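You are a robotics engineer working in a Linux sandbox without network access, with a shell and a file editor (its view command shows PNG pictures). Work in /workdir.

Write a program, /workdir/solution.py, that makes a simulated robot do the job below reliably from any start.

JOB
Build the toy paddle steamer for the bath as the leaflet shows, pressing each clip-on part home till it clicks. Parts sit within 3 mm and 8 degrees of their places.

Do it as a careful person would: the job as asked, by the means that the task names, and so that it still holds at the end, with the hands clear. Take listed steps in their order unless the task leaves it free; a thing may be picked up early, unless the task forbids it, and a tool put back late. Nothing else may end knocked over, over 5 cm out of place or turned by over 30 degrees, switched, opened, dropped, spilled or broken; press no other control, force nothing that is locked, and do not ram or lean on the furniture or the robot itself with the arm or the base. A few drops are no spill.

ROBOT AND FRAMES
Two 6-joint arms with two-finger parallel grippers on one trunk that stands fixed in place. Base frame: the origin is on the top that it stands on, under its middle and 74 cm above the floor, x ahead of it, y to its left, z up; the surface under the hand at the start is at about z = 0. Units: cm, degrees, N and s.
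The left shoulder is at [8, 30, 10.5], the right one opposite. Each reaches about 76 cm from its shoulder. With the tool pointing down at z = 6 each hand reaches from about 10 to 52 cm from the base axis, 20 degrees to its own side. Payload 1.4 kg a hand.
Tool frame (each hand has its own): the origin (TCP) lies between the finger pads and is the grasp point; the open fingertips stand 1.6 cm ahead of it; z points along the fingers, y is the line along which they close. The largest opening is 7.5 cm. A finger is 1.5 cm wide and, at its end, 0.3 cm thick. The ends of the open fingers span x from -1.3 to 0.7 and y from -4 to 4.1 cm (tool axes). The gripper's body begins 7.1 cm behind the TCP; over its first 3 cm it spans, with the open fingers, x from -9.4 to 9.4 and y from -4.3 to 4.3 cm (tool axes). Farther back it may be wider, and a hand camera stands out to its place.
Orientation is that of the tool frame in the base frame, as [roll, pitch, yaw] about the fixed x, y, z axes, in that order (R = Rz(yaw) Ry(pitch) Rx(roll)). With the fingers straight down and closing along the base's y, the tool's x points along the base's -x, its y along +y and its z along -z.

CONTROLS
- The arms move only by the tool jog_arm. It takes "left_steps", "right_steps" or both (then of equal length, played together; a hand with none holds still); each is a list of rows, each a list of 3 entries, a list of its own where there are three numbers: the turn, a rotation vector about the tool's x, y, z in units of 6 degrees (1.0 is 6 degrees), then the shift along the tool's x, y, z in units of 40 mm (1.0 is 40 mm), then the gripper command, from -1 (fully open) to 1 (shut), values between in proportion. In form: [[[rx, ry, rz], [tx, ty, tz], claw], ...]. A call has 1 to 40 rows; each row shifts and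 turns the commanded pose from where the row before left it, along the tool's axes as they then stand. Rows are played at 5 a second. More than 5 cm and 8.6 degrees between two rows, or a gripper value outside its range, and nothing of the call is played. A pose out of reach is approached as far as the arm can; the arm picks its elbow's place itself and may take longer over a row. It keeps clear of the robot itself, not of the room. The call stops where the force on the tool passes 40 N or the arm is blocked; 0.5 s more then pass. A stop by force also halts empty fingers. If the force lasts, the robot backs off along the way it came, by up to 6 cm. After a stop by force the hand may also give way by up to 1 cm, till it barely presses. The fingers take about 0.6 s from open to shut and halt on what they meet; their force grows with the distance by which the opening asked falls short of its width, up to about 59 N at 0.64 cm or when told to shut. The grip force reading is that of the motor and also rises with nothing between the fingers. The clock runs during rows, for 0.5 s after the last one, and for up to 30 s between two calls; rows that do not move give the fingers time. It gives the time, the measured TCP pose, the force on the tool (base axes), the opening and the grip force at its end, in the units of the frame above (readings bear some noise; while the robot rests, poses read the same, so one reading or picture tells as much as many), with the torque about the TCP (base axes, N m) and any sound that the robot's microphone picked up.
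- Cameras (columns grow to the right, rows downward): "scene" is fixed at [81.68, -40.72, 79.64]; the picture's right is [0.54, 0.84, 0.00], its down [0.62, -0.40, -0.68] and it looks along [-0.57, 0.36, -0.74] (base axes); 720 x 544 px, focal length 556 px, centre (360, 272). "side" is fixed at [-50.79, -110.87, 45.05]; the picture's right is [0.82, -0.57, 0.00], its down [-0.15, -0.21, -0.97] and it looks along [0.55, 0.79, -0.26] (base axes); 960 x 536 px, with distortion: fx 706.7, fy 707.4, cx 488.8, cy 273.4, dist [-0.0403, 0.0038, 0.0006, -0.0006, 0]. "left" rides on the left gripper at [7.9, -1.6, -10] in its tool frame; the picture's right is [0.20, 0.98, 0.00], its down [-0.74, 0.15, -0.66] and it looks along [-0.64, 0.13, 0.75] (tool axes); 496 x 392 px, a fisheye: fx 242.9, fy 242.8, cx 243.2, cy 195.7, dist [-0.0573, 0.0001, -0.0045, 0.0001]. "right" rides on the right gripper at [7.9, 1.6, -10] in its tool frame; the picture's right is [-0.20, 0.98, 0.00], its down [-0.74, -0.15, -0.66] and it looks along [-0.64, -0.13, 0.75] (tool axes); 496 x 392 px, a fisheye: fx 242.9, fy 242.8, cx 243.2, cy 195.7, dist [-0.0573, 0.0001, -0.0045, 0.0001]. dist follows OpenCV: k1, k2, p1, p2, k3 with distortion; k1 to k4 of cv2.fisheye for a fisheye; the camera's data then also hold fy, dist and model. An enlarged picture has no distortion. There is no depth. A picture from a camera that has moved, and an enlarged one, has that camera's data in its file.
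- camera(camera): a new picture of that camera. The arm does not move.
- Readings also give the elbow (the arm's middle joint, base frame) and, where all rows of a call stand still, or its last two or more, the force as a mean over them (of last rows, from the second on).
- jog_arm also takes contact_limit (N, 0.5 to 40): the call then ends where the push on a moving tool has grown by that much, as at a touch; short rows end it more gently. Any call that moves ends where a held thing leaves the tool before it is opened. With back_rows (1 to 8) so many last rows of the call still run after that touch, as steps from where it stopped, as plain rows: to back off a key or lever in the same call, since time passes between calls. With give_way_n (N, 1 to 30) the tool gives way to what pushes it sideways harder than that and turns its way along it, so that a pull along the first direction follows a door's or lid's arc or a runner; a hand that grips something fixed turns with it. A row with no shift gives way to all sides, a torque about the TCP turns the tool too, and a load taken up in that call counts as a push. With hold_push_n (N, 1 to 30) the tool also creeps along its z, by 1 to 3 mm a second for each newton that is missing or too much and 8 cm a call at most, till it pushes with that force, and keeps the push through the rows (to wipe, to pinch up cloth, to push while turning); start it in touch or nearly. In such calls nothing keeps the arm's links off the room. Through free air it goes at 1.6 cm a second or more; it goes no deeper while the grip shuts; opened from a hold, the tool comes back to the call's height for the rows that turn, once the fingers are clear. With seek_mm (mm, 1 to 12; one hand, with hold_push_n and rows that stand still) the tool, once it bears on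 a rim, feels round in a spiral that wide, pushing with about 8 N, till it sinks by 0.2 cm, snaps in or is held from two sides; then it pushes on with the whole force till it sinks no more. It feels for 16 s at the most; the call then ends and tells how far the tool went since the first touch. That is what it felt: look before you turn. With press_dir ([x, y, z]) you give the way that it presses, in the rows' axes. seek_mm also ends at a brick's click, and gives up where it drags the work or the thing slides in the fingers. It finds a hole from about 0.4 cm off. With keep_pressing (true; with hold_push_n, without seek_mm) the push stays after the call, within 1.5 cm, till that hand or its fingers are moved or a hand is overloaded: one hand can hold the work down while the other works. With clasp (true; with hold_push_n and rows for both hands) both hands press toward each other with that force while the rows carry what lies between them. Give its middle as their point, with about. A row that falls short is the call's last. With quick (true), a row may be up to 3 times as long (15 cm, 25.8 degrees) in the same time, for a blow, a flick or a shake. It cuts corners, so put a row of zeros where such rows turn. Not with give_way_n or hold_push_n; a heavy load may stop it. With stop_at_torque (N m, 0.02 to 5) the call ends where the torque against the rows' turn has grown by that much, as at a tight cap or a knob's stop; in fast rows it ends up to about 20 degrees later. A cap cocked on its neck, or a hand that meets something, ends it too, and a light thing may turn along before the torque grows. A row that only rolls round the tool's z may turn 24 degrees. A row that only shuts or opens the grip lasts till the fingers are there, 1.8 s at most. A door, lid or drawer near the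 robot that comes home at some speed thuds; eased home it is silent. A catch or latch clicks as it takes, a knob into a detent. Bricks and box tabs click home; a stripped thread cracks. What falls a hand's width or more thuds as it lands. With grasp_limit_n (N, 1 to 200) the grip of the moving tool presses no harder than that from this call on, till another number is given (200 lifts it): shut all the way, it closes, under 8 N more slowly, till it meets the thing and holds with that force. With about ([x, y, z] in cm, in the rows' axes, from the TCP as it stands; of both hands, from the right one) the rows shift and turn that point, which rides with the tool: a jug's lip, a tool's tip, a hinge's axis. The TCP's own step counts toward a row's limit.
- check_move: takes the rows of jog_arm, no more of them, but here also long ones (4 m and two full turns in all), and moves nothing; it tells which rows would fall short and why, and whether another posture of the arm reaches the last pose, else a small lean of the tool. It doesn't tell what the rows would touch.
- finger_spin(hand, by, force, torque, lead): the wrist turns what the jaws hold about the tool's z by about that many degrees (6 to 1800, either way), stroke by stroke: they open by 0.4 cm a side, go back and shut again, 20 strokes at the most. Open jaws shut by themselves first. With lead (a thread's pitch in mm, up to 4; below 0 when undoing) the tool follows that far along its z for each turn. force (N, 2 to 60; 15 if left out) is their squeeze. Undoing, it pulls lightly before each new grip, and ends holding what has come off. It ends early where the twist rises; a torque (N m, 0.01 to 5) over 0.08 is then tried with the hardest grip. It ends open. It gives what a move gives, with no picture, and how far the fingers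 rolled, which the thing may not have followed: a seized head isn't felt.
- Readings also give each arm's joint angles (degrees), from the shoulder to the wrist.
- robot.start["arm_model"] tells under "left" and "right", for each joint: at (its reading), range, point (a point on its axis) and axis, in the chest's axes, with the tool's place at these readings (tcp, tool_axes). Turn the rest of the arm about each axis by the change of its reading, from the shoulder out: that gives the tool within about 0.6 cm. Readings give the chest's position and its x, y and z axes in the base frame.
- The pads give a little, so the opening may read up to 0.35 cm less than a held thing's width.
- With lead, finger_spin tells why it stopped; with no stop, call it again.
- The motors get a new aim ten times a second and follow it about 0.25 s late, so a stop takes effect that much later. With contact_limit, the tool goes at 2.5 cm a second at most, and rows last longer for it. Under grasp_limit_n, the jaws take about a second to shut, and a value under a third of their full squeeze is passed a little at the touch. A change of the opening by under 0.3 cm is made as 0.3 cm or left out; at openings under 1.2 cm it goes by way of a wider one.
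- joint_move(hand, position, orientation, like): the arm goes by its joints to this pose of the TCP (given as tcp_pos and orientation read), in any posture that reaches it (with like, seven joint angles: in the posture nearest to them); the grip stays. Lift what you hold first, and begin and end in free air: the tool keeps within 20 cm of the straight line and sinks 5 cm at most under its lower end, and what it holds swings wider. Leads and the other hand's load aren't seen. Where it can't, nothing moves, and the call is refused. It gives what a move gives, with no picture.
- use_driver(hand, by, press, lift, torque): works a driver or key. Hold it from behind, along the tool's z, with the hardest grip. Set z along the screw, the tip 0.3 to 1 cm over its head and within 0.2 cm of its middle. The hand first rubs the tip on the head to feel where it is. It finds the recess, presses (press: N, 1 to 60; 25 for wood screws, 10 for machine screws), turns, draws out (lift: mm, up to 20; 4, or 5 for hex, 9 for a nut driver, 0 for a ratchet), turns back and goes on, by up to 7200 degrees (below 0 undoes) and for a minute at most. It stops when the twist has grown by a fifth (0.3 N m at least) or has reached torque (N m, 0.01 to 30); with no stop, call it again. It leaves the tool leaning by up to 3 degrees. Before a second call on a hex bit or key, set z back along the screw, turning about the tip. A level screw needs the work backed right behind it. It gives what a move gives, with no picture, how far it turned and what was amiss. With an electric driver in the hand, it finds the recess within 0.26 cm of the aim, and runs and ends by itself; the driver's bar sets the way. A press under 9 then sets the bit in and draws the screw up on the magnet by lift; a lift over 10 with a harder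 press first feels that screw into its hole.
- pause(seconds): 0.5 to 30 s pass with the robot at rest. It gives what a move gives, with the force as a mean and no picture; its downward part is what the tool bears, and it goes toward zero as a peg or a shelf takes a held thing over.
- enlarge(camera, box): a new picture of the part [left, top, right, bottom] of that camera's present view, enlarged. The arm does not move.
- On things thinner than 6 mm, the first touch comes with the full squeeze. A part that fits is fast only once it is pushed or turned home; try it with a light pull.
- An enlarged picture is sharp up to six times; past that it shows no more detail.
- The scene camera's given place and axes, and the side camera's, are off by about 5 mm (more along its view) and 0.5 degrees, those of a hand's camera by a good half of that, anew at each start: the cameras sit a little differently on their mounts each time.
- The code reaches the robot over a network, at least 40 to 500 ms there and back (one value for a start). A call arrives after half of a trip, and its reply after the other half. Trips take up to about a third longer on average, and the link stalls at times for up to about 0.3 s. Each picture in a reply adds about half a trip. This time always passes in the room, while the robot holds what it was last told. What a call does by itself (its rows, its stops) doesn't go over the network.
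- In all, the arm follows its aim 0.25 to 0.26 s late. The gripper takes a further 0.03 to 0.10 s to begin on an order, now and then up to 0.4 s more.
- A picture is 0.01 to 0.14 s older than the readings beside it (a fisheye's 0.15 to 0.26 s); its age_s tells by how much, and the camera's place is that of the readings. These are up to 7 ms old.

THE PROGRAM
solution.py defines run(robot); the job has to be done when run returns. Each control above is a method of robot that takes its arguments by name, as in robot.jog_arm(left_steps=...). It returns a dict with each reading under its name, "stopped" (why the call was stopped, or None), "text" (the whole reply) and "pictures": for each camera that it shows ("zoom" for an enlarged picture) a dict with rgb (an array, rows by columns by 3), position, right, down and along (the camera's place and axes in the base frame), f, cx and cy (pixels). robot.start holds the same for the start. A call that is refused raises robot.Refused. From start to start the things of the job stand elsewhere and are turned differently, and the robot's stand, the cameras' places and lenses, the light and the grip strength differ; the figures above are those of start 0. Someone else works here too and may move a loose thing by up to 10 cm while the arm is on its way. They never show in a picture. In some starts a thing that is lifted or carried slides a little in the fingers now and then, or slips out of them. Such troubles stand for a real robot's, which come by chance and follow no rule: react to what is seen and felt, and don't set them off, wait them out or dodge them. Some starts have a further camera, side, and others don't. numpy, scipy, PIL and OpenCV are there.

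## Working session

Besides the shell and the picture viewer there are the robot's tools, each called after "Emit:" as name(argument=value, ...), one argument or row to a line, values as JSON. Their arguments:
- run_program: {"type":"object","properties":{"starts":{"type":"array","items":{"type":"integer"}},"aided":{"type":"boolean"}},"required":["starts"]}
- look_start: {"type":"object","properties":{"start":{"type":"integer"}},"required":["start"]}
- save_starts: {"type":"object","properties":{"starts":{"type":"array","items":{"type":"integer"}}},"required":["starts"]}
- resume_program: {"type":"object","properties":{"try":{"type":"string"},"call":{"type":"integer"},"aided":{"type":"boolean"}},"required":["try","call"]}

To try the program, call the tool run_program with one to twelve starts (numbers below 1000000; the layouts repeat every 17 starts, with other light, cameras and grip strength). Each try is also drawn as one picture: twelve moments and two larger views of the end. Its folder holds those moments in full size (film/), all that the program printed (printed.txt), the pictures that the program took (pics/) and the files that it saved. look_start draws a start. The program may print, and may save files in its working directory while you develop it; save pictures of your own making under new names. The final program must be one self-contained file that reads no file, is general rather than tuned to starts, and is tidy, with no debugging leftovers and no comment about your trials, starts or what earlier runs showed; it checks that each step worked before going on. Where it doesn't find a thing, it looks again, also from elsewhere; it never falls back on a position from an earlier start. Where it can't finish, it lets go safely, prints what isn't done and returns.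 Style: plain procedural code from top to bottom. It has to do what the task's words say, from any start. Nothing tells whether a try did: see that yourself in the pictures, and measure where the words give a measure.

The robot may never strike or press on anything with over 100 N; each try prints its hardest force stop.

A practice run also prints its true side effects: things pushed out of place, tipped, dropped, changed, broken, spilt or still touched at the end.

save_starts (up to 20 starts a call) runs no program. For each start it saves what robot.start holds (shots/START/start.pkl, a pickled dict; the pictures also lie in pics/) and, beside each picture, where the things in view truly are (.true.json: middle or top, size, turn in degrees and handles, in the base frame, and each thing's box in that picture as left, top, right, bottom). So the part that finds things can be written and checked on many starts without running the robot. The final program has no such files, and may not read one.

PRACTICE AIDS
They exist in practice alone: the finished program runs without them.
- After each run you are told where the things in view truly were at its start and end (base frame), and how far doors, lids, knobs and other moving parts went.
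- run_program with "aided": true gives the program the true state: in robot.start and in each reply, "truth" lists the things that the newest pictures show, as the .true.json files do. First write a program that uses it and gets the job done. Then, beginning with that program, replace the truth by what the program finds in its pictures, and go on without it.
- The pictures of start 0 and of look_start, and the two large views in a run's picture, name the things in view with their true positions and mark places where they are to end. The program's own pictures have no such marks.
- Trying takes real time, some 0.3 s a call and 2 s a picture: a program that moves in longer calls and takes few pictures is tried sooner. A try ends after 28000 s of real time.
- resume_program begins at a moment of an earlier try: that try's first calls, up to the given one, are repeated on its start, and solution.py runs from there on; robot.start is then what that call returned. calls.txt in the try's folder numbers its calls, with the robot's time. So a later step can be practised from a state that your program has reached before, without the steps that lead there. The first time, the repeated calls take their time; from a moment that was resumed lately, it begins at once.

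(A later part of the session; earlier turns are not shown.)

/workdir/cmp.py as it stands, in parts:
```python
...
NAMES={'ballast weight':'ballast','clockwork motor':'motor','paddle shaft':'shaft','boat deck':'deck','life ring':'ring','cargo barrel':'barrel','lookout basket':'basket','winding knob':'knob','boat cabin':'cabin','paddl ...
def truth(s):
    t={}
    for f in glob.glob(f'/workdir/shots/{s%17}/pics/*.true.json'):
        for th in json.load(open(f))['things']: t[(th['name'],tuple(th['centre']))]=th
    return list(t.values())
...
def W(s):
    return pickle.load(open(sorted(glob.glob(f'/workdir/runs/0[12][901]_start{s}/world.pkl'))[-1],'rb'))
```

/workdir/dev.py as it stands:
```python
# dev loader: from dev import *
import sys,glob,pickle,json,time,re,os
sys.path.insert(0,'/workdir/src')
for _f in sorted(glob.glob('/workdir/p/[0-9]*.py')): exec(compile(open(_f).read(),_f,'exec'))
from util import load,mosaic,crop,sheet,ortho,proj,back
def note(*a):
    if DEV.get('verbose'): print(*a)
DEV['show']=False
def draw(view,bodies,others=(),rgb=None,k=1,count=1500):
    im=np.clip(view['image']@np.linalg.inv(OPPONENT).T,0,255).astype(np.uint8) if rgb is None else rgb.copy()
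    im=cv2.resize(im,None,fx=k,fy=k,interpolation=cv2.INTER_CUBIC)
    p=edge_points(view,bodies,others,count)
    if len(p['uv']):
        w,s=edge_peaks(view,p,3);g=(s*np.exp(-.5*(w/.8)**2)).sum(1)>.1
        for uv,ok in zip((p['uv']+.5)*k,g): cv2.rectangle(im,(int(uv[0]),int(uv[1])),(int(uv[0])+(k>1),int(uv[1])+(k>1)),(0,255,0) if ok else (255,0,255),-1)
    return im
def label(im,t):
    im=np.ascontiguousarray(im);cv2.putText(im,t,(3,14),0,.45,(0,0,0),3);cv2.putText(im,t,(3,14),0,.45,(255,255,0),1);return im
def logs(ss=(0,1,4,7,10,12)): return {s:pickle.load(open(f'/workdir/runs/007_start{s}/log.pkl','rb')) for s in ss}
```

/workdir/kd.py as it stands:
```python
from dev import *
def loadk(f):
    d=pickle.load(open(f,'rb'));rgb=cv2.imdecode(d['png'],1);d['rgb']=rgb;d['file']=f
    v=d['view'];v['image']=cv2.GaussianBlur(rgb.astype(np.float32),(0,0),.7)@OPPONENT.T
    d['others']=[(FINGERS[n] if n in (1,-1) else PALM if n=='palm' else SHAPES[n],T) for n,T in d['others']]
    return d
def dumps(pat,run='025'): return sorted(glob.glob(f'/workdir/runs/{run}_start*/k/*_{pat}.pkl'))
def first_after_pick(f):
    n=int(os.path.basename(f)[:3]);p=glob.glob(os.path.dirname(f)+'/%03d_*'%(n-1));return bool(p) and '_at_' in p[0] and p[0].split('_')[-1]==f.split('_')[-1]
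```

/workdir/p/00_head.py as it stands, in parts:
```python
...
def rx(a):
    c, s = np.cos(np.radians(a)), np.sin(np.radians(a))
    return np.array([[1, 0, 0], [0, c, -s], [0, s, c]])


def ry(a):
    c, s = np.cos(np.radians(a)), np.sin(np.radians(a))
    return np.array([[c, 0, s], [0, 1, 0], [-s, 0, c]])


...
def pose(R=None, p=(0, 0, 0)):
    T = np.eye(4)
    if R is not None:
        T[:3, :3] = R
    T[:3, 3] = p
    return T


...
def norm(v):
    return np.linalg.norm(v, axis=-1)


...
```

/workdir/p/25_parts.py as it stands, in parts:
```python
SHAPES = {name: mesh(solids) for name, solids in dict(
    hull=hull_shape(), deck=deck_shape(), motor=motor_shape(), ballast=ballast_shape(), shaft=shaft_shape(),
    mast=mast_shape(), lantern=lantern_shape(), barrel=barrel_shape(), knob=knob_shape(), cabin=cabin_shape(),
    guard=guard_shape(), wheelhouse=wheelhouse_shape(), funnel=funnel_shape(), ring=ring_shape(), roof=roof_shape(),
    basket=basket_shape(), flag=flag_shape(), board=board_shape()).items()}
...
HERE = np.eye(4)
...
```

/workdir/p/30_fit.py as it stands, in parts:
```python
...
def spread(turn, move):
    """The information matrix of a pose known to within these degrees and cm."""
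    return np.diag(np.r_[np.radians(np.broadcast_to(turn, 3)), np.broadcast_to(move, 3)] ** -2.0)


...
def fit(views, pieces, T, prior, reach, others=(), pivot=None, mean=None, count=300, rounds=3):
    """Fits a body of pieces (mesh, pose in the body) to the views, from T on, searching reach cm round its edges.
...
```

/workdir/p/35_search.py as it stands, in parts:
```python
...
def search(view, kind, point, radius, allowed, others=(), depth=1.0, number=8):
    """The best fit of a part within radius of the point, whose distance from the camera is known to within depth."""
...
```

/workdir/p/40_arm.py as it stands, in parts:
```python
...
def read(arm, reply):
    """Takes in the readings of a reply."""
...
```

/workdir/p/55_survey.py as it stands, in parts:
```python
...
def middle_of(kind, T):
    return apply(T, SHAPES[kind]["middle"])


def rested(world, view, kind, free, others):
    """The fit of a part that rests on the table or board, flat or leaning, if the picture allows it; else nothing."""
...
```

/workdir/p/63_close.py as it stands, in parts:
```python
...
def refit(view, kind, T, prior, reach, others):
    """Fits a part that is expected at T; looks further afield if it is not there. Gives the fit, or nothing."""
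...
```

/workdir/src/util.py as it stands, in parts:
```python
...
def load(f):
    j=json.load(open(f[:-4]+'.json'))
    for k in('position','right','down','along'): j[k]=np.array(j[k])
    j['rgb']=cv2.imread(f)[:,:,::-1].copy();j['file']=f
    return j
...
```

View /workdir/v/s.jpg

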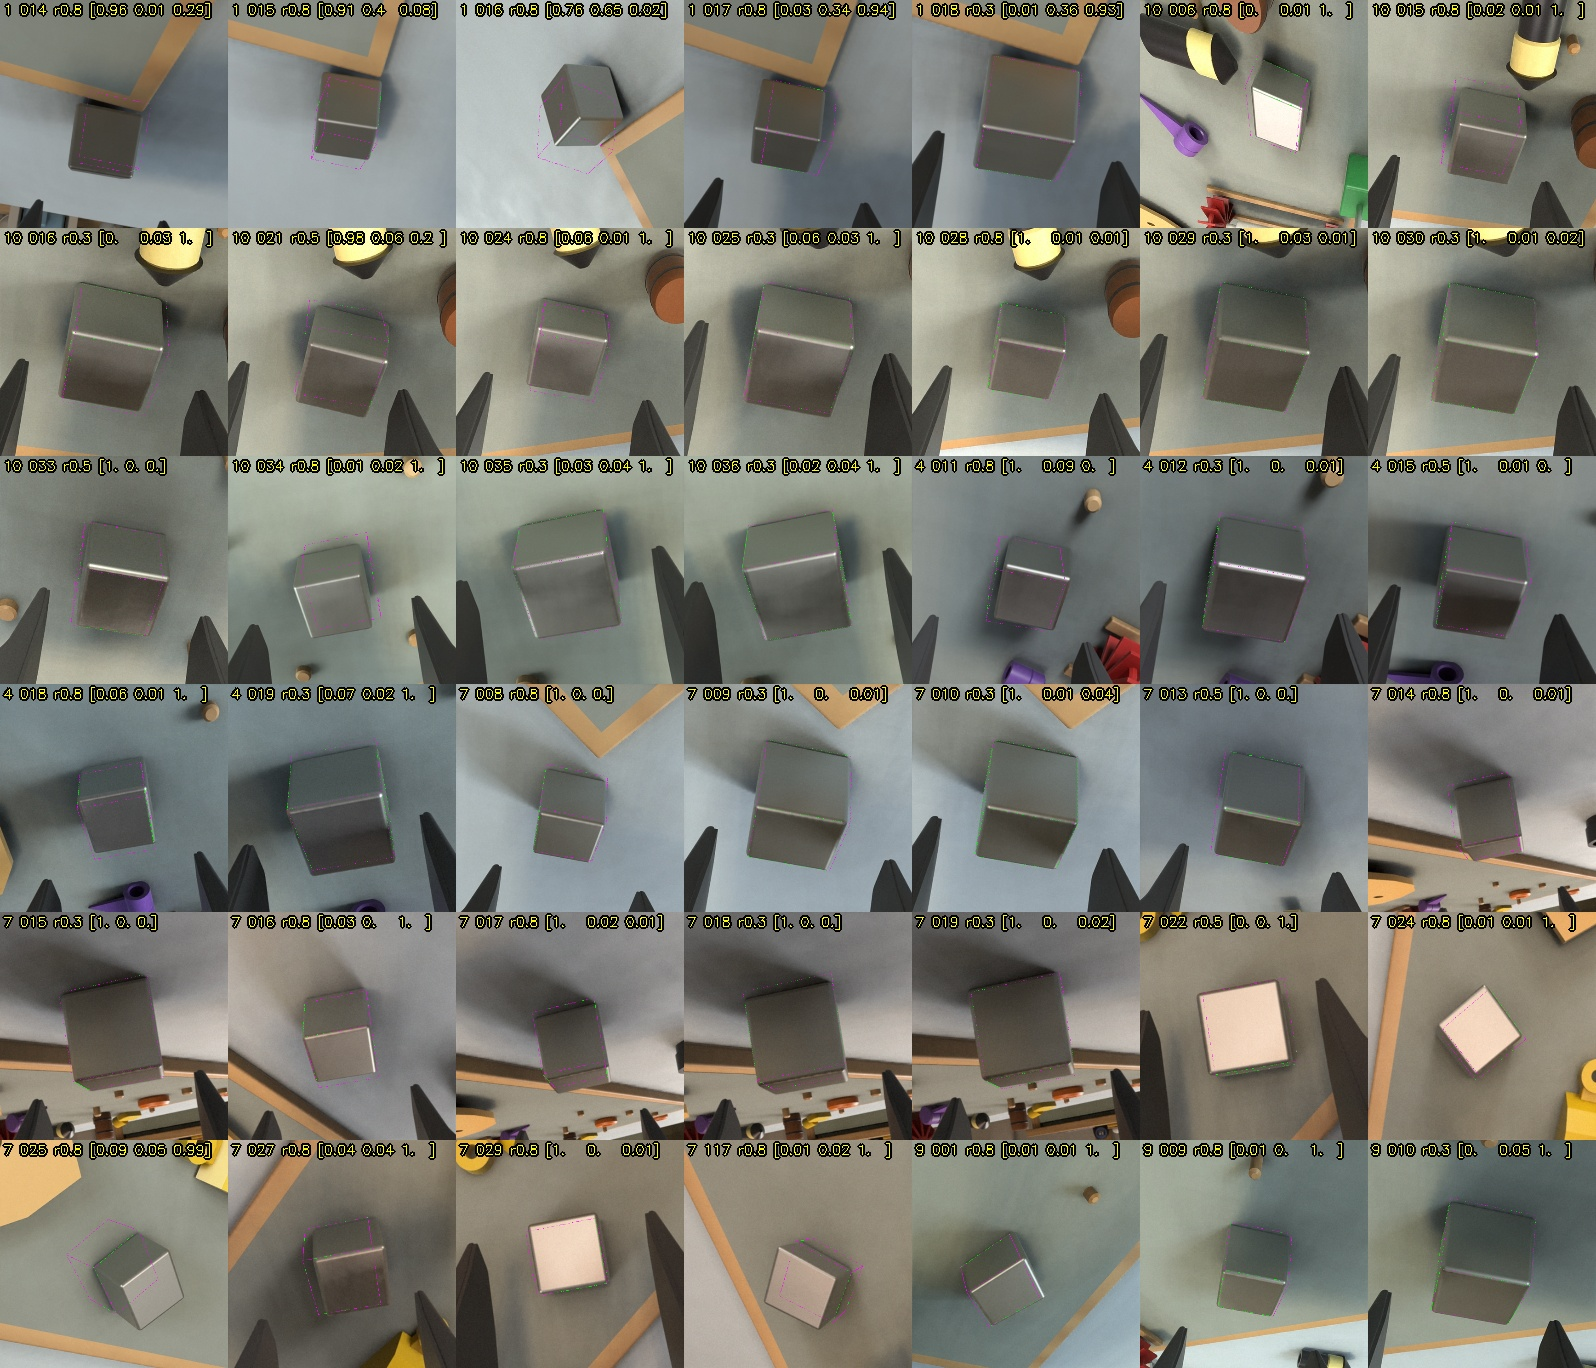

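```bash
cd /workdir && python - <<'E'
from cmp import *
for s in range(17):
    t=[t for t in truth(s) if 'ballast' in t['name']]
    w=W(s);p=[p for p in w['parts'] if p['kind']=='ballast'][0]
    print(s,[(x['centre'],x['size'],x['tilt'],x['foot_top_z']) for x in t],np.abs(p['T'][2,:3]).round(2))
E
grep -h "ballast sides\|closed.*width 2.58" runs/025_start10/log.txt runs/025_start4/log.txt | cut -c1-150 | head -40
```

```text
0 [([45.0, 27.9, 2.1], [2.6, 2.6, 2.4], 0, [0.9, 3.3])] [0.02 0.   1.  ]
1 [([53.1, 30.9, 1.6], [2.6, 2.6, 2.4], 21, [0.0, 3.2])] [0.96 0.01 0.29]
2 [([36.2, 13.4, 2.1], [2.6, 2.6, 2.4], 0, [0.9, 3.3])] [0.68 0.25 0.69]
3 [([38.9, 33.0, 2.1], [2.6, 2.6, 2.4], 0, [0.9, 3.3])] [0. 0. 1.]
4 [([32.5, 15.8, 2.1], [2.6, 2.6, 2.4], 0, [0.9, 3.3])] [0.02 0.02 1.  ]
5 [([50.5, 44.9, 1.3], [2.6, 2.6, 2.4], 90, [0.0, 2.6])] [1.   0.03 0.05]
6 [([52.9, 28.9, 1.6], [2.6, 2.6, 2.4], 22, [0.0, 3.2])] [0.33 0.   0.94]
7 [([53.9, 38.0, 1.3], [2.6, 2.6, 2.4], 90, [0.0, 2.6])] [1. 0. 0.]
8 [([44.3, 24.9, 2.1], [2.6, 2.6, 2.4], 0, [0.9, 3.3])] [1. 0. 0.]
9 [([44.2, 25.6, 2.1], [2.6, 2.6, 2.4], 0, [0.9, 3.3])] [0. 0. 1.]
10 [([44.2, 15.1, 2.1], [2.6, 2.6, 2.4], 0, [0.9, 3.3])] [0.   0.01 1.  ]
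11 [([40.2, 34.9, 1.3], [2.6, 2.6, 2.4], 90, [0.0, 2.6])] [1. 0. 0.]
12 [([38.5, 43.2, 1.7], [2.6, 2.6, 2.4], 20, [0.0, 3.5])] [0.31 0.17 0.93]
13 [([47.7, 10.2, 2.1], [2.6, 2.6, 2.4], 0, [0.9, 3.3])] [1.   0.   0.01]
14 [([51.6, 33.5, 1.6], [2.6, 2.6, 2.4], 22, [0.0, 3.2])] [0.95 0.03 0.32]
15 [([42.8, 26.9, 2.1], [2.6, 2.6, 2.4], 0, [0.9, 3.3])] [0.04 0.01 1.  ]
16 [([46.9, 31.2, 2.1], [2.6, 2.6, 2.4], 0, [0.9, 3.3])] [0. 0. 1.]
 173.3 #113 c29    ballast sides [(np.float64(0.81), np.float64(1.0)), (np.float64(0.57), np.float64(0.03)), (np.float64(0.77), np.float64(-0.08))]
 231.2 #152 c35    ballast sides [(np.float64(0.76), np.float64(1.0)), (np.float64(0.7), np.float64(-0.01)), (np.float64(0.59), np.float64(-0.03))]
 236.1 #154 c35    ballast sides [(np.float64(0.73), np.float64(1.0)), (np.float64(0.68), np.float64(-0.0)), (np.float64(0.55), np.float64(0.04))]
 243.8 #159 c35 closed gap 2.54 width 2.58 50.50 [ 3.3 -0.6  5.3]
 264.7 #172 c37    ballast sides [(np.float64(0.75), np.float64(0.06)), (np.float64(0.63), np.float64(0.0)), (np.float64(0.77), np.float64(-1.0))]
 270.5 #177 c41    ballast sides [(np.float64(0.73), np.float64(-1.0)), (np.float64(0.57), np.float64(-0.04)), (np.float64(0.71), np.float64(0.0))]
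 275.6 #179 c41    ballast sides [(np.float64(0.73), np.float64(-1.0)), (np.float64(0.53), np.float64(-0.03)), (np.float64(0.74), np.float64(0.01))]
 285.0 #184 c49    ballast sides [(np.float64(0.76), np.float64(-0.01)), (np.float64(0.63), np.float64(-0.01)), (np.float64(0.73), np.float64(1.0))]
 290.1 #186 c49    ballast sides [(np.float64(0.71), np.float64(-0.02)), (np.float64(0.54), np.float64(0.03)), (np.float64(0.71), np.float64(1.0))]
 293.6 #188 c49    ballast sides [(np.float64(0.68), np.float64(-0.01)), (np.float64(0.53), np.float64(0.03)), (np.float64(0.67), np.float64(1.0))]
 303.1 #195 c49 closed gap 2.54 width 2.58 50.90 [2.4 0.4 4.6]
 325.9 #212 c50    ballast sides [(np.float64(0.69), np.float64(0.04)), (np.float64(0.56), np.float64(0.02)), (np.float64(0.72), np.float64(1.0))]
 341.0 #216 c51    ballast sides [(np.float64(0.69), np.float64(1.0)), (np.float64(0.69), np.float64(-0.02)), (np.float64(0.61), np.float64(-0.03))]
 345.1 #218 c51    ballast sides [(np.float64(0.77), np.float64(1.0)), (np.float64(0.63), np.float64(-0.02)), (np.float64(0.53), np.float64(-0.01))]
 348.4 #220 c51    ballast sides [(np.float64(0.7), np.float64(1.0)), (np.float64(0.65), np.float64(0.01)), (np.float64(0.49), np.float64(0.02))]
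 356.9 #226 c51 closed gap 2.54 width 2.58 50.00 [0.4 2.6 1. ]
1428.1 #905 c126 closed gap 2.50 width 2.58 50.60 [-6.1  5.6 -0.7]
 209.4 #155 c39    ballast sides [(np.float64(0.76), np.float64(0.0)), (np.float64(0.59), np.float64(-0.01)), (np.float64(0.68), np.float64(-1.0))]
 212.9 #157 c39    ballast sides [(np.float64(0.73), np.float64(0.02)), (np.float64(0.56), np.float64(-0.04)), (np.float64(0.64), np.float64(-1.0))]
 219.6 #162 c39 closed gap 2.56 width 2.58 49.80 [-1.9  2.   2.8]
 238.3 #179 c39    ballast sides [(np.float64(0.72), np.float64(0.0)), (np.float64(0.51), np.float64(-0.02)), (np.float64(0.72), np.float64(-1.0))]
 250.6 #185 c41    ballast sides [(np.float64(0.76), np.float64(-1.0)), (np.float64(0.59), np.float64(-0.04)), (np.float64(0.64), np.float64(0.02))]
 254.8 #187 c41    ballast sides [(np.float64(0.78), np.float64(-1.0)), (np.float64(0.55), np.float64(-0.0)), (np.float64(0.71), np.float64(0.01))]
 261.5 #192 c41 closed gap 2.56 width 2.58 49.40 [4.7 6.  0.3]
1714.0 #1200 c149 closed gap 2.53 width 2.58 49.50 [ 2.4 -1.9  2.4]
1944.8 #1316 c165 closed gap 2.53 width 2.58 49.10 [-3.8  1.9  3.8]
2205.1 #1454 c181 closed gap 2.53 width 2.58 49.00 [-0.7  1.8  3.8]
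```

```bash
cd /workdir && ls runs/025_start10 | head -40 | tr '\n' ' '; cat > t27.py <<'E'
from kd import *
W={};sh=SHAPES['ballast'];m=sh['middle']
for f in dumps('at_ballast'):
    run=os.path.dirname(os.path.dirname(f));w=W.setdefault(run,pickle.load(open(run+'/w00.pkl','rb')))
    d=loadk(f);v=d['view'];E=d['expected'];o=d['others']
    free=refit(v,'ballast',E,spread(5,(d['reach'],d['reach'],.3)),d['reach'],o)
    if not free: print(f[-32:],'none');continue
    res=[]
    for R in (np.eye(3),rx(90),ry(90)):
        T=free['T']@pose(R,m-R@m)
        r0=fit([v],[(sh,HERE)],T,spread(5,.5),.3,o,count=500,rounds=4)
        r=rested(w,v,'ballast',dict(r0,support=0),o)
        if r: 
            r=max((fit([v],[(sh,HERE)],r['T'],spread((.2,.2,8),(.3,.3,z)),q,o,count=600,rounds=3) for q,z in ((.3,.04),(.12,.04))),key=lambda r:r['support'])
        res.append((abs(r0['T'][2,2]),r0['support'],r['support'] if r else 0))
    res.sort(reverse=True);print(f.split('/')[3][9:],os.path.basename(f)[:3],'upright %.2f: free %.2f flat %.2f'%res[0],'| sides free %.2f %.2f flat %.2f %.2f'%(res[1][1],res[2][1],res[1][2],res[2][2]),'  margin free %.2f flat %.2f'%(res[0][1]-max(res[1][1],res[2][1]),res[0][2]-max(res[1][2],res[2][2])))
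E
python t27.py
```

```text
calls.txt d film film.png k log.txt pics printed.txt solution.py w00.pkl w01.pkl w02.pkl w03.pkl w04.pkl w05.pkl w06.pkl w07.pkl w08.pkl w09.pkl w10.pkl w11.pkl w12.pkl w13.pkl w14.pkl w15.pkl w16.pkl w17.pkl w18.pkl w19.pkl 1 014 upright 0.90: free 0.52 flat 0.42 | sides free 0.65 0.66 flat 0.63 0.52   margin free -0.14 flat -0.21
1 015 upright 0.90: free 0.76 flat 0.76 | sides free 0.74 0.73 flat 0.65 0.65   margin free 0.02 flat 0.11
1 016 upright 0.94: free 0.82 flat 0.82 | sides free 0.61 0.58 flat 0.62 0.56   margin free 0.20 flat 0.19
1 017 upright 0.93: free 0.75 flat 0.75 | sides free 0.77 0.65 flat 0.65 0.62   margin free -0.02 flat 0.10
1 018 upright 0.93: free 0.66 flat 0.65 | sides free 0.60 0.54 flat 0.54 0.50   margin free 0.06 flat 0.12
10 006 upright 1.00: free 0.77 flat 0.73 | sides free 0.77 0.57 flat 0.68 0.67   margin free -0.00 flat 0.04
10 015 upright 1.00: free 0.72 flat 0.71 | sides free 0.59 0.70 flat 0.52 0.68   margin free 0.03 flat 0.03
10 016 upright 1.00: free 0.70 flat 0.71 | sides free 0.55 0.68 flat 0.52 0.68   margin free 0.03 flat 0.03
10 021 upright 1.00: free 0.77 flat 0.76 | sides free 0.74 0.63 flat 0.73 0.50   margin free 0.03 flat 0.04
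10 024 upright 1.00: free 0.70 flat 0.73 | sides free 0.57 0.71 flat 0.55 0.71   margin free -0.01 flat 0.01
10 025 upright 1.00: free 0.70 flat 0.72 | sides free 0.53 0.74 flat 0.47 0.74   margin free -0.04 flat -0.01
10 028 upright 1.00: free 0.73 flat 0.73 | sides free 0.73 0.63 flat 0.71 0.61   margin free 0.00 flat 0.02
10 029 upright 1.00: free 0.71 flat 0.75 | sides free 0.54 0.68 flat 0.53 0.66   margin free 0.03 flat 0.09
10 030 upright 1.00: free 0.67 flat 0.73 | sides free 0.53 0.65 flat 0.52 0.64   margin free 0.02 flat 0.09
10 033 upright 1.00: free 0.72 flat 0.72 | sides free 0.66 0.56 flat 0.66 0.47   margin free 0.05 flat 0.05
10 034 upright 1.00: free 0.63 flat 0.77 | sides free 0.61 0.69 flat 0.57 0.70   margin free -0.06 flat 0.07
10 035 upright 1.00: free 0.74 flat 0.74 | sides free 0.63 0.53 flat 0.61 0.55   margin free 0.12 flat 0.13
10 036 upright 1.00: free 0.67 flat 0.68 | sides free 0.49 0.65 flat 0.53 0.64   margin free 0.02 flat 0.04
4 011 upright 1.00: free 0.68 flat 0.68 | sides free 0.59 0.73 flat 0.55 0.73   margin free -0.05 flat -0.05
4 012 upright 1.00: free 0.64 flat 0.64 | sides free 0.56 0.70 flat 0.51 0.70   margin free -0.06 flat -0.06
4 015 upright 1.00: free 0.72 flat 0.72 | sides free 0.51 0.69 flat 0.53 0.70   margin free 0.04 flat 0.02
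4 018 upright 1.00: free 0.73 flat 0.78 | sides free 0.59 0.64 flat 0.54 0.69   margin free 0.09 flat 0.09
4 019 upright 1.00: free 0.75 flat 0.77 | sides free 0.71 0.55 flat 0.71 0.53   margin free 0.04 flat 0.06
7 008 upright 1.00: free 0.76 flat 0.75 | sides free 0.74 0.51 flat 0.78 0.52   margin free 0.02 flat -0.04
7 009 upright 1.00: free 0.74 flat 0.71 | sides free 0.76 0.60 flat 0.77 0.60   margin free -0.02 flat -0.06
7 010 upright 1.00: free 0.74 flat 0.72 | sides free 0.77 0.56 flat 0.78 0.54   margin free -0.03 flat -0.06
7 013 upright 1.00: free 0.74 flat 0.72 | sides free 0.75 0.53 flat 0.78 0.54   margin free -0.01 flat -0.06
7 014 upright 1.00: free 0.70 flat 0.70 | sides free 0.68 0.77 flat 0.67 0.77   margin free -0.06 flat -0.06
7 015 upright 1.00: free 0.80 flat 0.81 | sides free 0.50 0.69 flat 0.54 0.69   margin free 0.11 flat 0.12
7 016 upright 1.00: free 0.64 flat 0.55 | sides free 0.71 0.63 flat 0.69 0.58   margin free -0.07 flat -0.14
7 017 upright 1.00: free 0.73 flat 0.73 | sides free 0.78 0.59 flat 0.78 0.65   margin free -0.05 flat -0.06
7 018 upright 1.00: free 0.52 flat 0.57 | sides free 0.72 0.57 flat 0.73 0.51   margin free -0.20 flat -0.16
7 019 upright 1.00: free 0.50 flat 0.74 | sides free 0.70 0.59 flat 0.72 0.59   margin free -0.20 flat 0.02
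7 022 upright 1.00: free 0.87 flat 0.83 | sides free 0.38 0.63 flat 0.45 0.81   margin free 0.24 flat 0.03
7 024 upright 0.99: free 0.82 flat 0.65 | sides free 0.47 0.57 flat 0.44 0.72   margin free 0.25 flat -0.07
7 025 upright 1.00: free 0.75 flat 0.75 | sides free 0.63 0.59 flat 0.77 0.62   margin free 0.12 flat -0.02
7 027 upright 1.00: free 0.62 flat 0.62 | sides free 0.67 0.56 flat 0.67 0.55   margin free -0.04 flat -0.05
7 029 upright 1.00: free 0.82 flat 0.79 | sides free 0.32 0.53 flat 0.46 0.54   margin free 0.29 flat 0.25
7 117 upright 1.00: free 0.65 flat 0.74 | sides free 0.56 0.67 flat 0.71 0.66   margin free -0.02 flat 0.03
9 001 upright 1.00: free 0.67 flat 0.70 | sides free 0.61 0.65 flat 0.49 0.67   margin free 0.01 flat 0.03
9 009 upright 1.00: free 0.77 flat 0.76 | sides free 0.72 0.63 flat 0.73 0.60   margin free 0.04 flat 0.04
9 010 upright 1.00: free 0.70 flat 0.70 | sides free 0.61 0.52 flat 0.70 0.60   margin free 0.09 flat 0.00
```

```bash
cd /workdir && for s in 4 9 10 1; do awk '/STEP 4 mast/{f=1} /STEP 5/{f=0} f' runs/025_start$s/log.txt | grep "refit mast\|rested mast\|touch\|pressed\|MISS\|at grasp\|heard: \|IS ON" | sed -E 's/ c[0-9]+ / /; s/\[ +/[/g; s/  +/ /g' | cut -c1-130; echo; done
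```

```text
 488.6 #371 refit mast support 0.82 n 442 [-0.33 -0.9 0. ] [-0.23 0.04 0.21]
 488.6 #371 rested mast 0.10 0.64 free 0.82 depth -3.14%
 488.6 #371 rested mast 3 0.79 free 0.82 depth -3.04%
 492.2 #373 refit mast support 0.81 n 457 [0.62 1.39 0. ] [0.24 -0.2 -0.58]
 492.2 #373 rested mast 0.10 0.69 free 0.81 depth -4.83%
 492.2 #373 rested mast 3 0.74 free 0.81 depth -4.68%
 499.0 #378 at grasp [0.03 -0.03 0.03] [0.1 1.2 1.4]
 502.6 #382 refit mast support 0.72 n 409 [2.27 4.6 0.04] [0.48 -0.15 -0.49]
 506.2 #385 refit mast support 0.65 n 401 [1.1 -0.62 0. ] [-0.09 -0.05 0.06]
 515.1 #392 touch [0.09 -0.31 -0.2 ] [0.01 -0.01 1.56] entry 1.19 aim [0. 0. 0.] [2.8 1.9 8.7]
 515.1 #392 MISS mast 1 bias [-0.17 -0.02 0.22]
 516.8 #394 refit mast support 0.76 n 430 [0.92 0.76 0.01] [0.07 -0.03 -0.03]
 527.0 #403 touch [0.15 0.01 0.06] [-0.25 0.02 0.45] entry 1.19 aim [-0.2 -0.02 0.22] [3.7 2. 9.5]
 530.8 #407 pressed [0.27 -0.07 0.14] [-0.26 0.02 0.45]
 536.6 #412 refit mast support 0.84 n 481 [0.21 -0.71 -0. ] [-0.15 0.01 0.26]
 536.6 #412 IS ON? mast 0.84 free 0.84 colour 0.78 [0.2 -0.38 0. ] [-0.04 0.03 0.16]
 552.0 #424 ODD jog_arm 424 ['heard: snap'] ['heard'] None
 556.6 #428 pressed [-0.42 0.1 -0.83]
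 560.8 #432 refit mast support 0.83 n 464 [0.28 -1.02 0. ] [0.12 0.28 0.08]
 560.8 #432 IS ON? mast 0.82 free 0.83 colour 0.80 [0.16 -1.15 0. ] [0.15 0.3 0.18]

 395.9 #277 refit mast support 0.78 n 288 [0.41 0.22 -0. ] [0.04 -0.53 -0.45]
 395.9 #277 rested mast 0.10 0.81 free 0.78 depth -0.60%
 400.0 #279 refit mast support 0.81 n 466 [0.19 -0.04 0. ] [-0.06 -0.01 0.07]
 400.0 #279 rested mast 0.10 0.72 free 0.81 depth -2.22%
 405.7 #282 at grasp [-0.03 0.02 0.03] [-1.2 0.1 0.8]
 409.4 #286 refit mast support 0.81 n 338 [1.53 0.67 0.02] [0.14 -0.19 -0.26]
 412.7 #289 refit mast support 0.82 n 350 [0.75 0.29 0. ] [0.04 -0.06 -0.03]
 427.6 #300 touch [0.43 -0.38 -0.14] [-0.04 0. 0.12] entry 1.19 aim [0. 0. 0.] [3.8 1.6 8.2]
 431.7 #304 pressed [0.34 -0.5 -0.15] [-0.05 0.02 0.15]
 437.8 #309 refit mast support 0.78 n 489 [0.17 -0.47 0. ] [-0.08 -0. 0.3 ]
 437.8 #309 IS ON? mast 0.76 free 0.78 colour 0.66 [0.18 -0.02 0. ] [-0. 0.01 0.17]
 454.4 #321 ODD jog_arm 321 ['heard: snap'] ['heard'] None
 459.7 #325 pressed [-0.22 0.19 -1.07]
 464.1 #329 refit mast support 0.82 n 401 [0.13 -1.14 -0. ] [0.07 0.17 0.36]
 464.1 #329 IS ON? mast 0.80 free 0.82 colour 0.72 [-0.11 -1.26 0. ] [0.11 0.17 0.47]

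 522.6 #346 refit mast support 0.82 n 374 [-0.22 0.24 -0. ] [0.39 0.08 -0.57]
 522.6 #346 rested mast 0.10 0.82 free 0.82 depth 0.84%
 527.7 #348 refit mast support 0.82 n 548 [-0.22 -0.22 -0. ] [-0.1 -0.01 -0.02]
 527.7 #348 rested mast 0.10 0.66 free 0.82 depth -4.45%
 527.7 #348 rested mast 3 0.82 free 0.82 depth 0.29%
 531.0 #350 refit mast support 0.82 n 529 [-0.09 -0.06 -0. ] [-0.02 0. 0.02]
 531.0 #350 rested mast 0.10 0.67 free 0.82 depth -4.63%
 531.0 #350 rested mast 3 0.81 free 0.82 depth 0.31%
 538.0 #354 at grasp [0.12 -0.02 0.04] [1. -0.1 2.2]
 542.5 #358 refit mast support 0.81 n 376 [-0.36 1.01 -0.01] [0.04 -0.01 -0.02]
 546.0 #361 refit mast support 0.79 n 375 [-0.74 0.02 -0.01] [0.01 0.01 -0. ]
 563.6 #373 touch [-0.5 0.5 0.27] [-0.03 0.01 0.24] entry 1.19 aim [0. 0. 0.] [3.5 1.7 7.2]
 568.0 #377 pressed [-0.3 0.48 0.31] [-0.03 0.01 0.2 ]
 574.0 #382 refit mast support 0.82 n 470 [-0.13 -1.23 -0. ] [0.23 0.09 0.35]
 574.0 #382 IS ON? mast 0.80 free 0.82 colour 0.88 [-0.1 -0.73 -0. ] [0.19 0.1 0.43]
 578.2 #385 refit mast support 0.78 n 305 [0.22 0.74 0. ] [-0.44 -0.09 0.29]
 582.1 #387 refit mast support 0.81 n 537 [-0.09 0.08 -0. ] [0.13 -0.15 -0.23]
 585.4 #389 refit mast support 0.83 n 406 [-0. 0. -0.] [-0. -0.04 0.03]
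 591.3 #392 at grasp [-0.01 0.05 0.04] [4.7 0.7 2.1]
 595.4 #396 refit mast support 0.75 n 415 [-0.22 0.58 -0. ] [0.11 0.05 -0.15]
 598.3 #399 refit mast support 0.82 n 417 [0.01 0.02 0. ] [-0. -0. 0.]
 613.6 #410 touch [-0.19 -0.11 -0.09] [-0.03 0.05 0.2 ] entry 1.19 aim [0. 0. 0.] [3.6 0.7 6.3]
 617.9 #414 pressed [-0.05 0.57 -0.22] [-0.02 0.04 0.17]
 624.0 #419 refit mast support 0.83 n 490 [-0.24 -1. -0. ] [-0.09 0.07 0.25]
 624.0 #419 IS ON? mast 0.83 free 0.83 colour 0.92 [-0.2 -0.82 -0. ] [0.01 0.05 0.19]
 640.9 #431 ODD jog_arm 431 ['heard: snap', 'stops so far: 3, the hardest at 66 N'] ['heard', 'stops so far'] None
 645.7 #435 pressed [0.03 0.34 -1.08]
 650.0 #439 refit mast support 0.85 n 354 [-0.18 -0.77 -0. ] [-0.09 0.07 0.08]
 650.0 #439 IS ON? mast 0.85 free 0.85 colour 0.90 [-0.2 -0.85 -0. ] [-0. 0.04 0.05]

 667.4 #425 refit mast support 0.67 n 296 [18.3 -3. 0.23] [0.24 0.26 0.3 ]
 667.4 #425 rested mast 0.10 0.80 free 0.67 depth -2.54%
 674.4 #429 refit mast support 0.78 n 424 [-0.33 -0.27 0. ] [-0.12 0.67 -0.58]
 674.4 #429 rested mast 0.10 0.78 free 0.78 depth 0.36%
 678.5 #431 refit mast support 0.79 n 514 [-0.13 -0.67 0. ] [-0.08 0.13 0.19]
 678.5 #431 rested mast 0.10 0.77 free 0.79 depth 1.50%
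 681.6 #433 refit mast support 0.83 n 400 [-0.17 -0.35 -0. ] [0.01 -0. -0. ]
 681.6 #433 rested mast 0.10 0.82 free 0.83 depth 0.65%
 688.9 #438 at grasp [-0.4 -0.18 -0.02] [0. -0.3 1.7]
 692.8 #442 refit mast support 0.79 n 315 [1.67 0. 0.04] [0.06 0.06 -0. ]
 696.2 #445 refit mast support 0.80 n 314 [1.26 0.72 -0.06] [0.04 0.09 -0.06]
 710.6 #456 touch [0.01 0.02 0.25] [-0.08 0.02 0.17] entry 1.19 aim [0. 0. 0.] [2.9 1.9 6.6]
 713.8 #459 ODD jog_arm 459 ['heard: snap'] ['heard'] None
 715.1 #460 pressed [0.46 0.27 0.27] [-0.14 0.04 0.09]
 722.2 #465 refit mast support 0.82 n 463 [0.19 -0.86 0. ] [-0.2 -0.03 0.23]
 722.2 #465 IS ON? mast 0.80 free 0.82 colour 0.64 [0.19 -0.37 -0. ] [-0.05 0.01 0.07]
 745.4 #482 pressed [-0.01 -0.15 -0.91]
 750.0 #486 refit mast support 0.82 n 392 [0.1 -0.89 0. ] [-0.2 -0. 0.24]
 750.0 #486 IS ON? mast 0.83 free 0.82 colour 0.76 [0.05 -0.51 0. ] [-0.05 0.01 0.07]
```

```bash
cd /workdir && grep -h "ODD enlarge" runs/025_*/log.txt | head -3; python - <<'E'
from cmp import *
for kind in ('basket','funnel','roof','wheelhouse','cabin','motor','barrel','ring','knob','guard'):
    out=[]
    for s in range(17):
        w=W(s);tr=[t for t in truth(s) if NAMES.get(t['name'])==kind]
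        for p in w['parts']:
            if p['kind']==kind and tr:
                c=middle_of(kind,p['T']);t=min(tr,key=lambda t:norm(c-t['centre']))
                if norm(c-t['centre'])<5: out.append('%d:%d/%d'%(s,t['tilt'],np.degrees(np.arccos(p['T'][2,2]))))
    print(kind,' '.join(out))
E
```

```text
basket 0:0/0 1:0/0 2:0/0 3:0/0 4:0/0 5:0/0 6:0/0 7:0/0 8:0/0 9:0/0 10:90/90 11:0/0 12:0/0 13:0/0 14:0/0 15:0/0 16:0/0
funnel 0:89/89 0:88/89 1:89/89 1:89/89 2:89/89 2:89/89 3:89/89 3:0/0 4:89/89 4:89/89 5:89/89 5:89/89 6:89/89 6:89/89 7:89/89 7:89/89 8:0/0 8:89/89 9:89/89 9:89/89 10:89/89 10:89/88 11:89/89 11:90/85 12:89/89 12:89/89 13:89/89 13:89/89 14:0/3 14:89/89 15:89/89 15:89/88 16:89/89 16:89/89
roof 0:23/21 1:0/0 2:0/0 3:0/0 4:0/0 5:26/26 6:0/0 8:23/21 9:0/0 10:0/0 11:22/21 12:0/0 14:18/16 16:0/0
wheelhouse 0:90/90 1:20/20 2:0/0 3:0/0 4:0/0 5:0/0 6:0/0 7:0/0 8:0/0 9:0/0 10:17/17 11:0/0 12:23/22 13:0/0 14:0/0 15:18/17 16:0/0
cabin 0:0/1 1:0/0 2:0/0 3:0/0 4:0/0 5:0/0 6:0/0 7:0/0 8:0/0 9:0/0 10:0/0 11:0/0 12:0/0 13:0/0 14:0/0 15:0/0 16:0/0
motor 0:0/0 1:21/19 2:18/18 3:18/16 4:0/0 5:0/0 6:15/16 7:0/0 8:0/0 9:0/0 10:0/0 11:27/23 12:16/16 13:0/0 14:0/0 15:0/0 16:0/0
barrel 0:90/129 1:0/0 2:0/179 3:0/179 4:0/179 5:0/0 6:0/179 7:0/179 8:0/140 9:0/142 10:0/179 11:0/179 12:0/179 13:0/179 14:0/179 15:90/90 16:0/179
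ring 0:0/0 0:0/179 1:0/0 1:0/0 2:0/179 2:53/132 3:0/0 3:0/0 4:0/0 4:0/179 5:0/0 5:0/179 6:0/179 6:0/0 7:0/179 7:0/0 8:54/125 8:0/179 9:0/0 9:0/179 10:0/179 10:0/0 11:0/179 11:45/133 12:0/0 13:0/0 13:0/0 14:0/0 14:0/0 15:0/179 15:0/179 16:0/179 16:41/132
knob 0:101/102 1:101/102 2:78/79 3:101/102 4:101/102 5:101/102 6:101/102 7:101/102 8:101/102 9:101/102 10:101/102 11:101/102 12:101/102 13:91/91 14:125/124 15:101/102 16:101/110
guard 0:0/0 0:90/90 1:90/90 1:90/89 2:81/80 2:90/90 3:0/0 3:90/89 4:90/90 4:90/90 5:90/90 5:90/89 6:90/89 6:90/90 7:0/0 7:90/89 8:0/0 8:90/90 9:73/73 9:90/90 10:90/90 10:90/90 11:0/0 11:90/89 12:82/80 12:0/0 13:0/0 13:90/89 14:0/0 14:90/89 15:0/0 15:0/0 16:90/89 16:89/89
```

```bash
cd /workdir && python - <<'E'
import re,glob,numpy as np
D={}
for f in glob.glob('runs/025_*/log.txt'):
    L=open(f).read().splitlines()
    for i,l in enumerate(L):
        m=re.search(r'rested (\w+) 0.10 ([\d.]+) free ([\d.]+) depth (-?[\d.]+)%',l)
        if m and any('refit '+m.group(1) in x for x in L[max(i-3,0):i]) and float(m.group(2))>.6 and float(m.group(2))>float(m.group(3))-.05: D.setdefault(m.group(1),[]).append(float(m.group(4)))
for k,a in D.items(): a=np.array(a);print('%-10s n %3d median %.2f mad-sd %.2f'%(k,len(a),np.median(a),1.48*np.median(np.abs(a-np.median(a)))))
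E
grep -h "PRESS RESULT\|RESULT" runs/025_*/log.txt | awk '{print $4,$5,$6,$7,$8}' | sort | uniq -c | grep -i "basket\|flag\|ring\|barrel\|deck"
```

```text
deck       n  11 median -0.19 mad-sd 0.36
flag       n  18 median 0.26 mad-sd 0.50
guard      n  73 median -0.17 mad-sd 0.34
mast       n   8 median 0.74 mad-sd 0.84
knob       n  13 median -0.44 mad-sd 0.30
barrel     n  11 median 0.50 mad-sd 0.64
lantern    n  18 median 0.00 mad-sd 1.07
cabin      n  14 median -0.15 mad-sd 0.21
wheelhouse n  57 median -0.25 mad-sd 0.38
funnel     n  70 median -0.44 mad-sd 0.44
basket     n  20 median -0.09 mad-sd 0.36
motor      n   8 median -0.11 mad-sd 0.27
roof       n   4 median 0.17 mad-sd 0.16
ring       n  42 median 0.07 mad-sd 0.41
ballast    n   3 median -1.83 mad-sd 0.28
      5 PRESS RESULT barrel False 
      5 PRESS RESULT deck False 
      2 PRESS RESULT ring False 
      5 RESULT barrel True clicks 0
      4 RESULT basket False clicks 0
      5 RESULT deck True clicks 0
      4 RESULT flag False clicks 0
      8 RESULT ring False clicks 0
      2 RESULT ring True clicks 0
```

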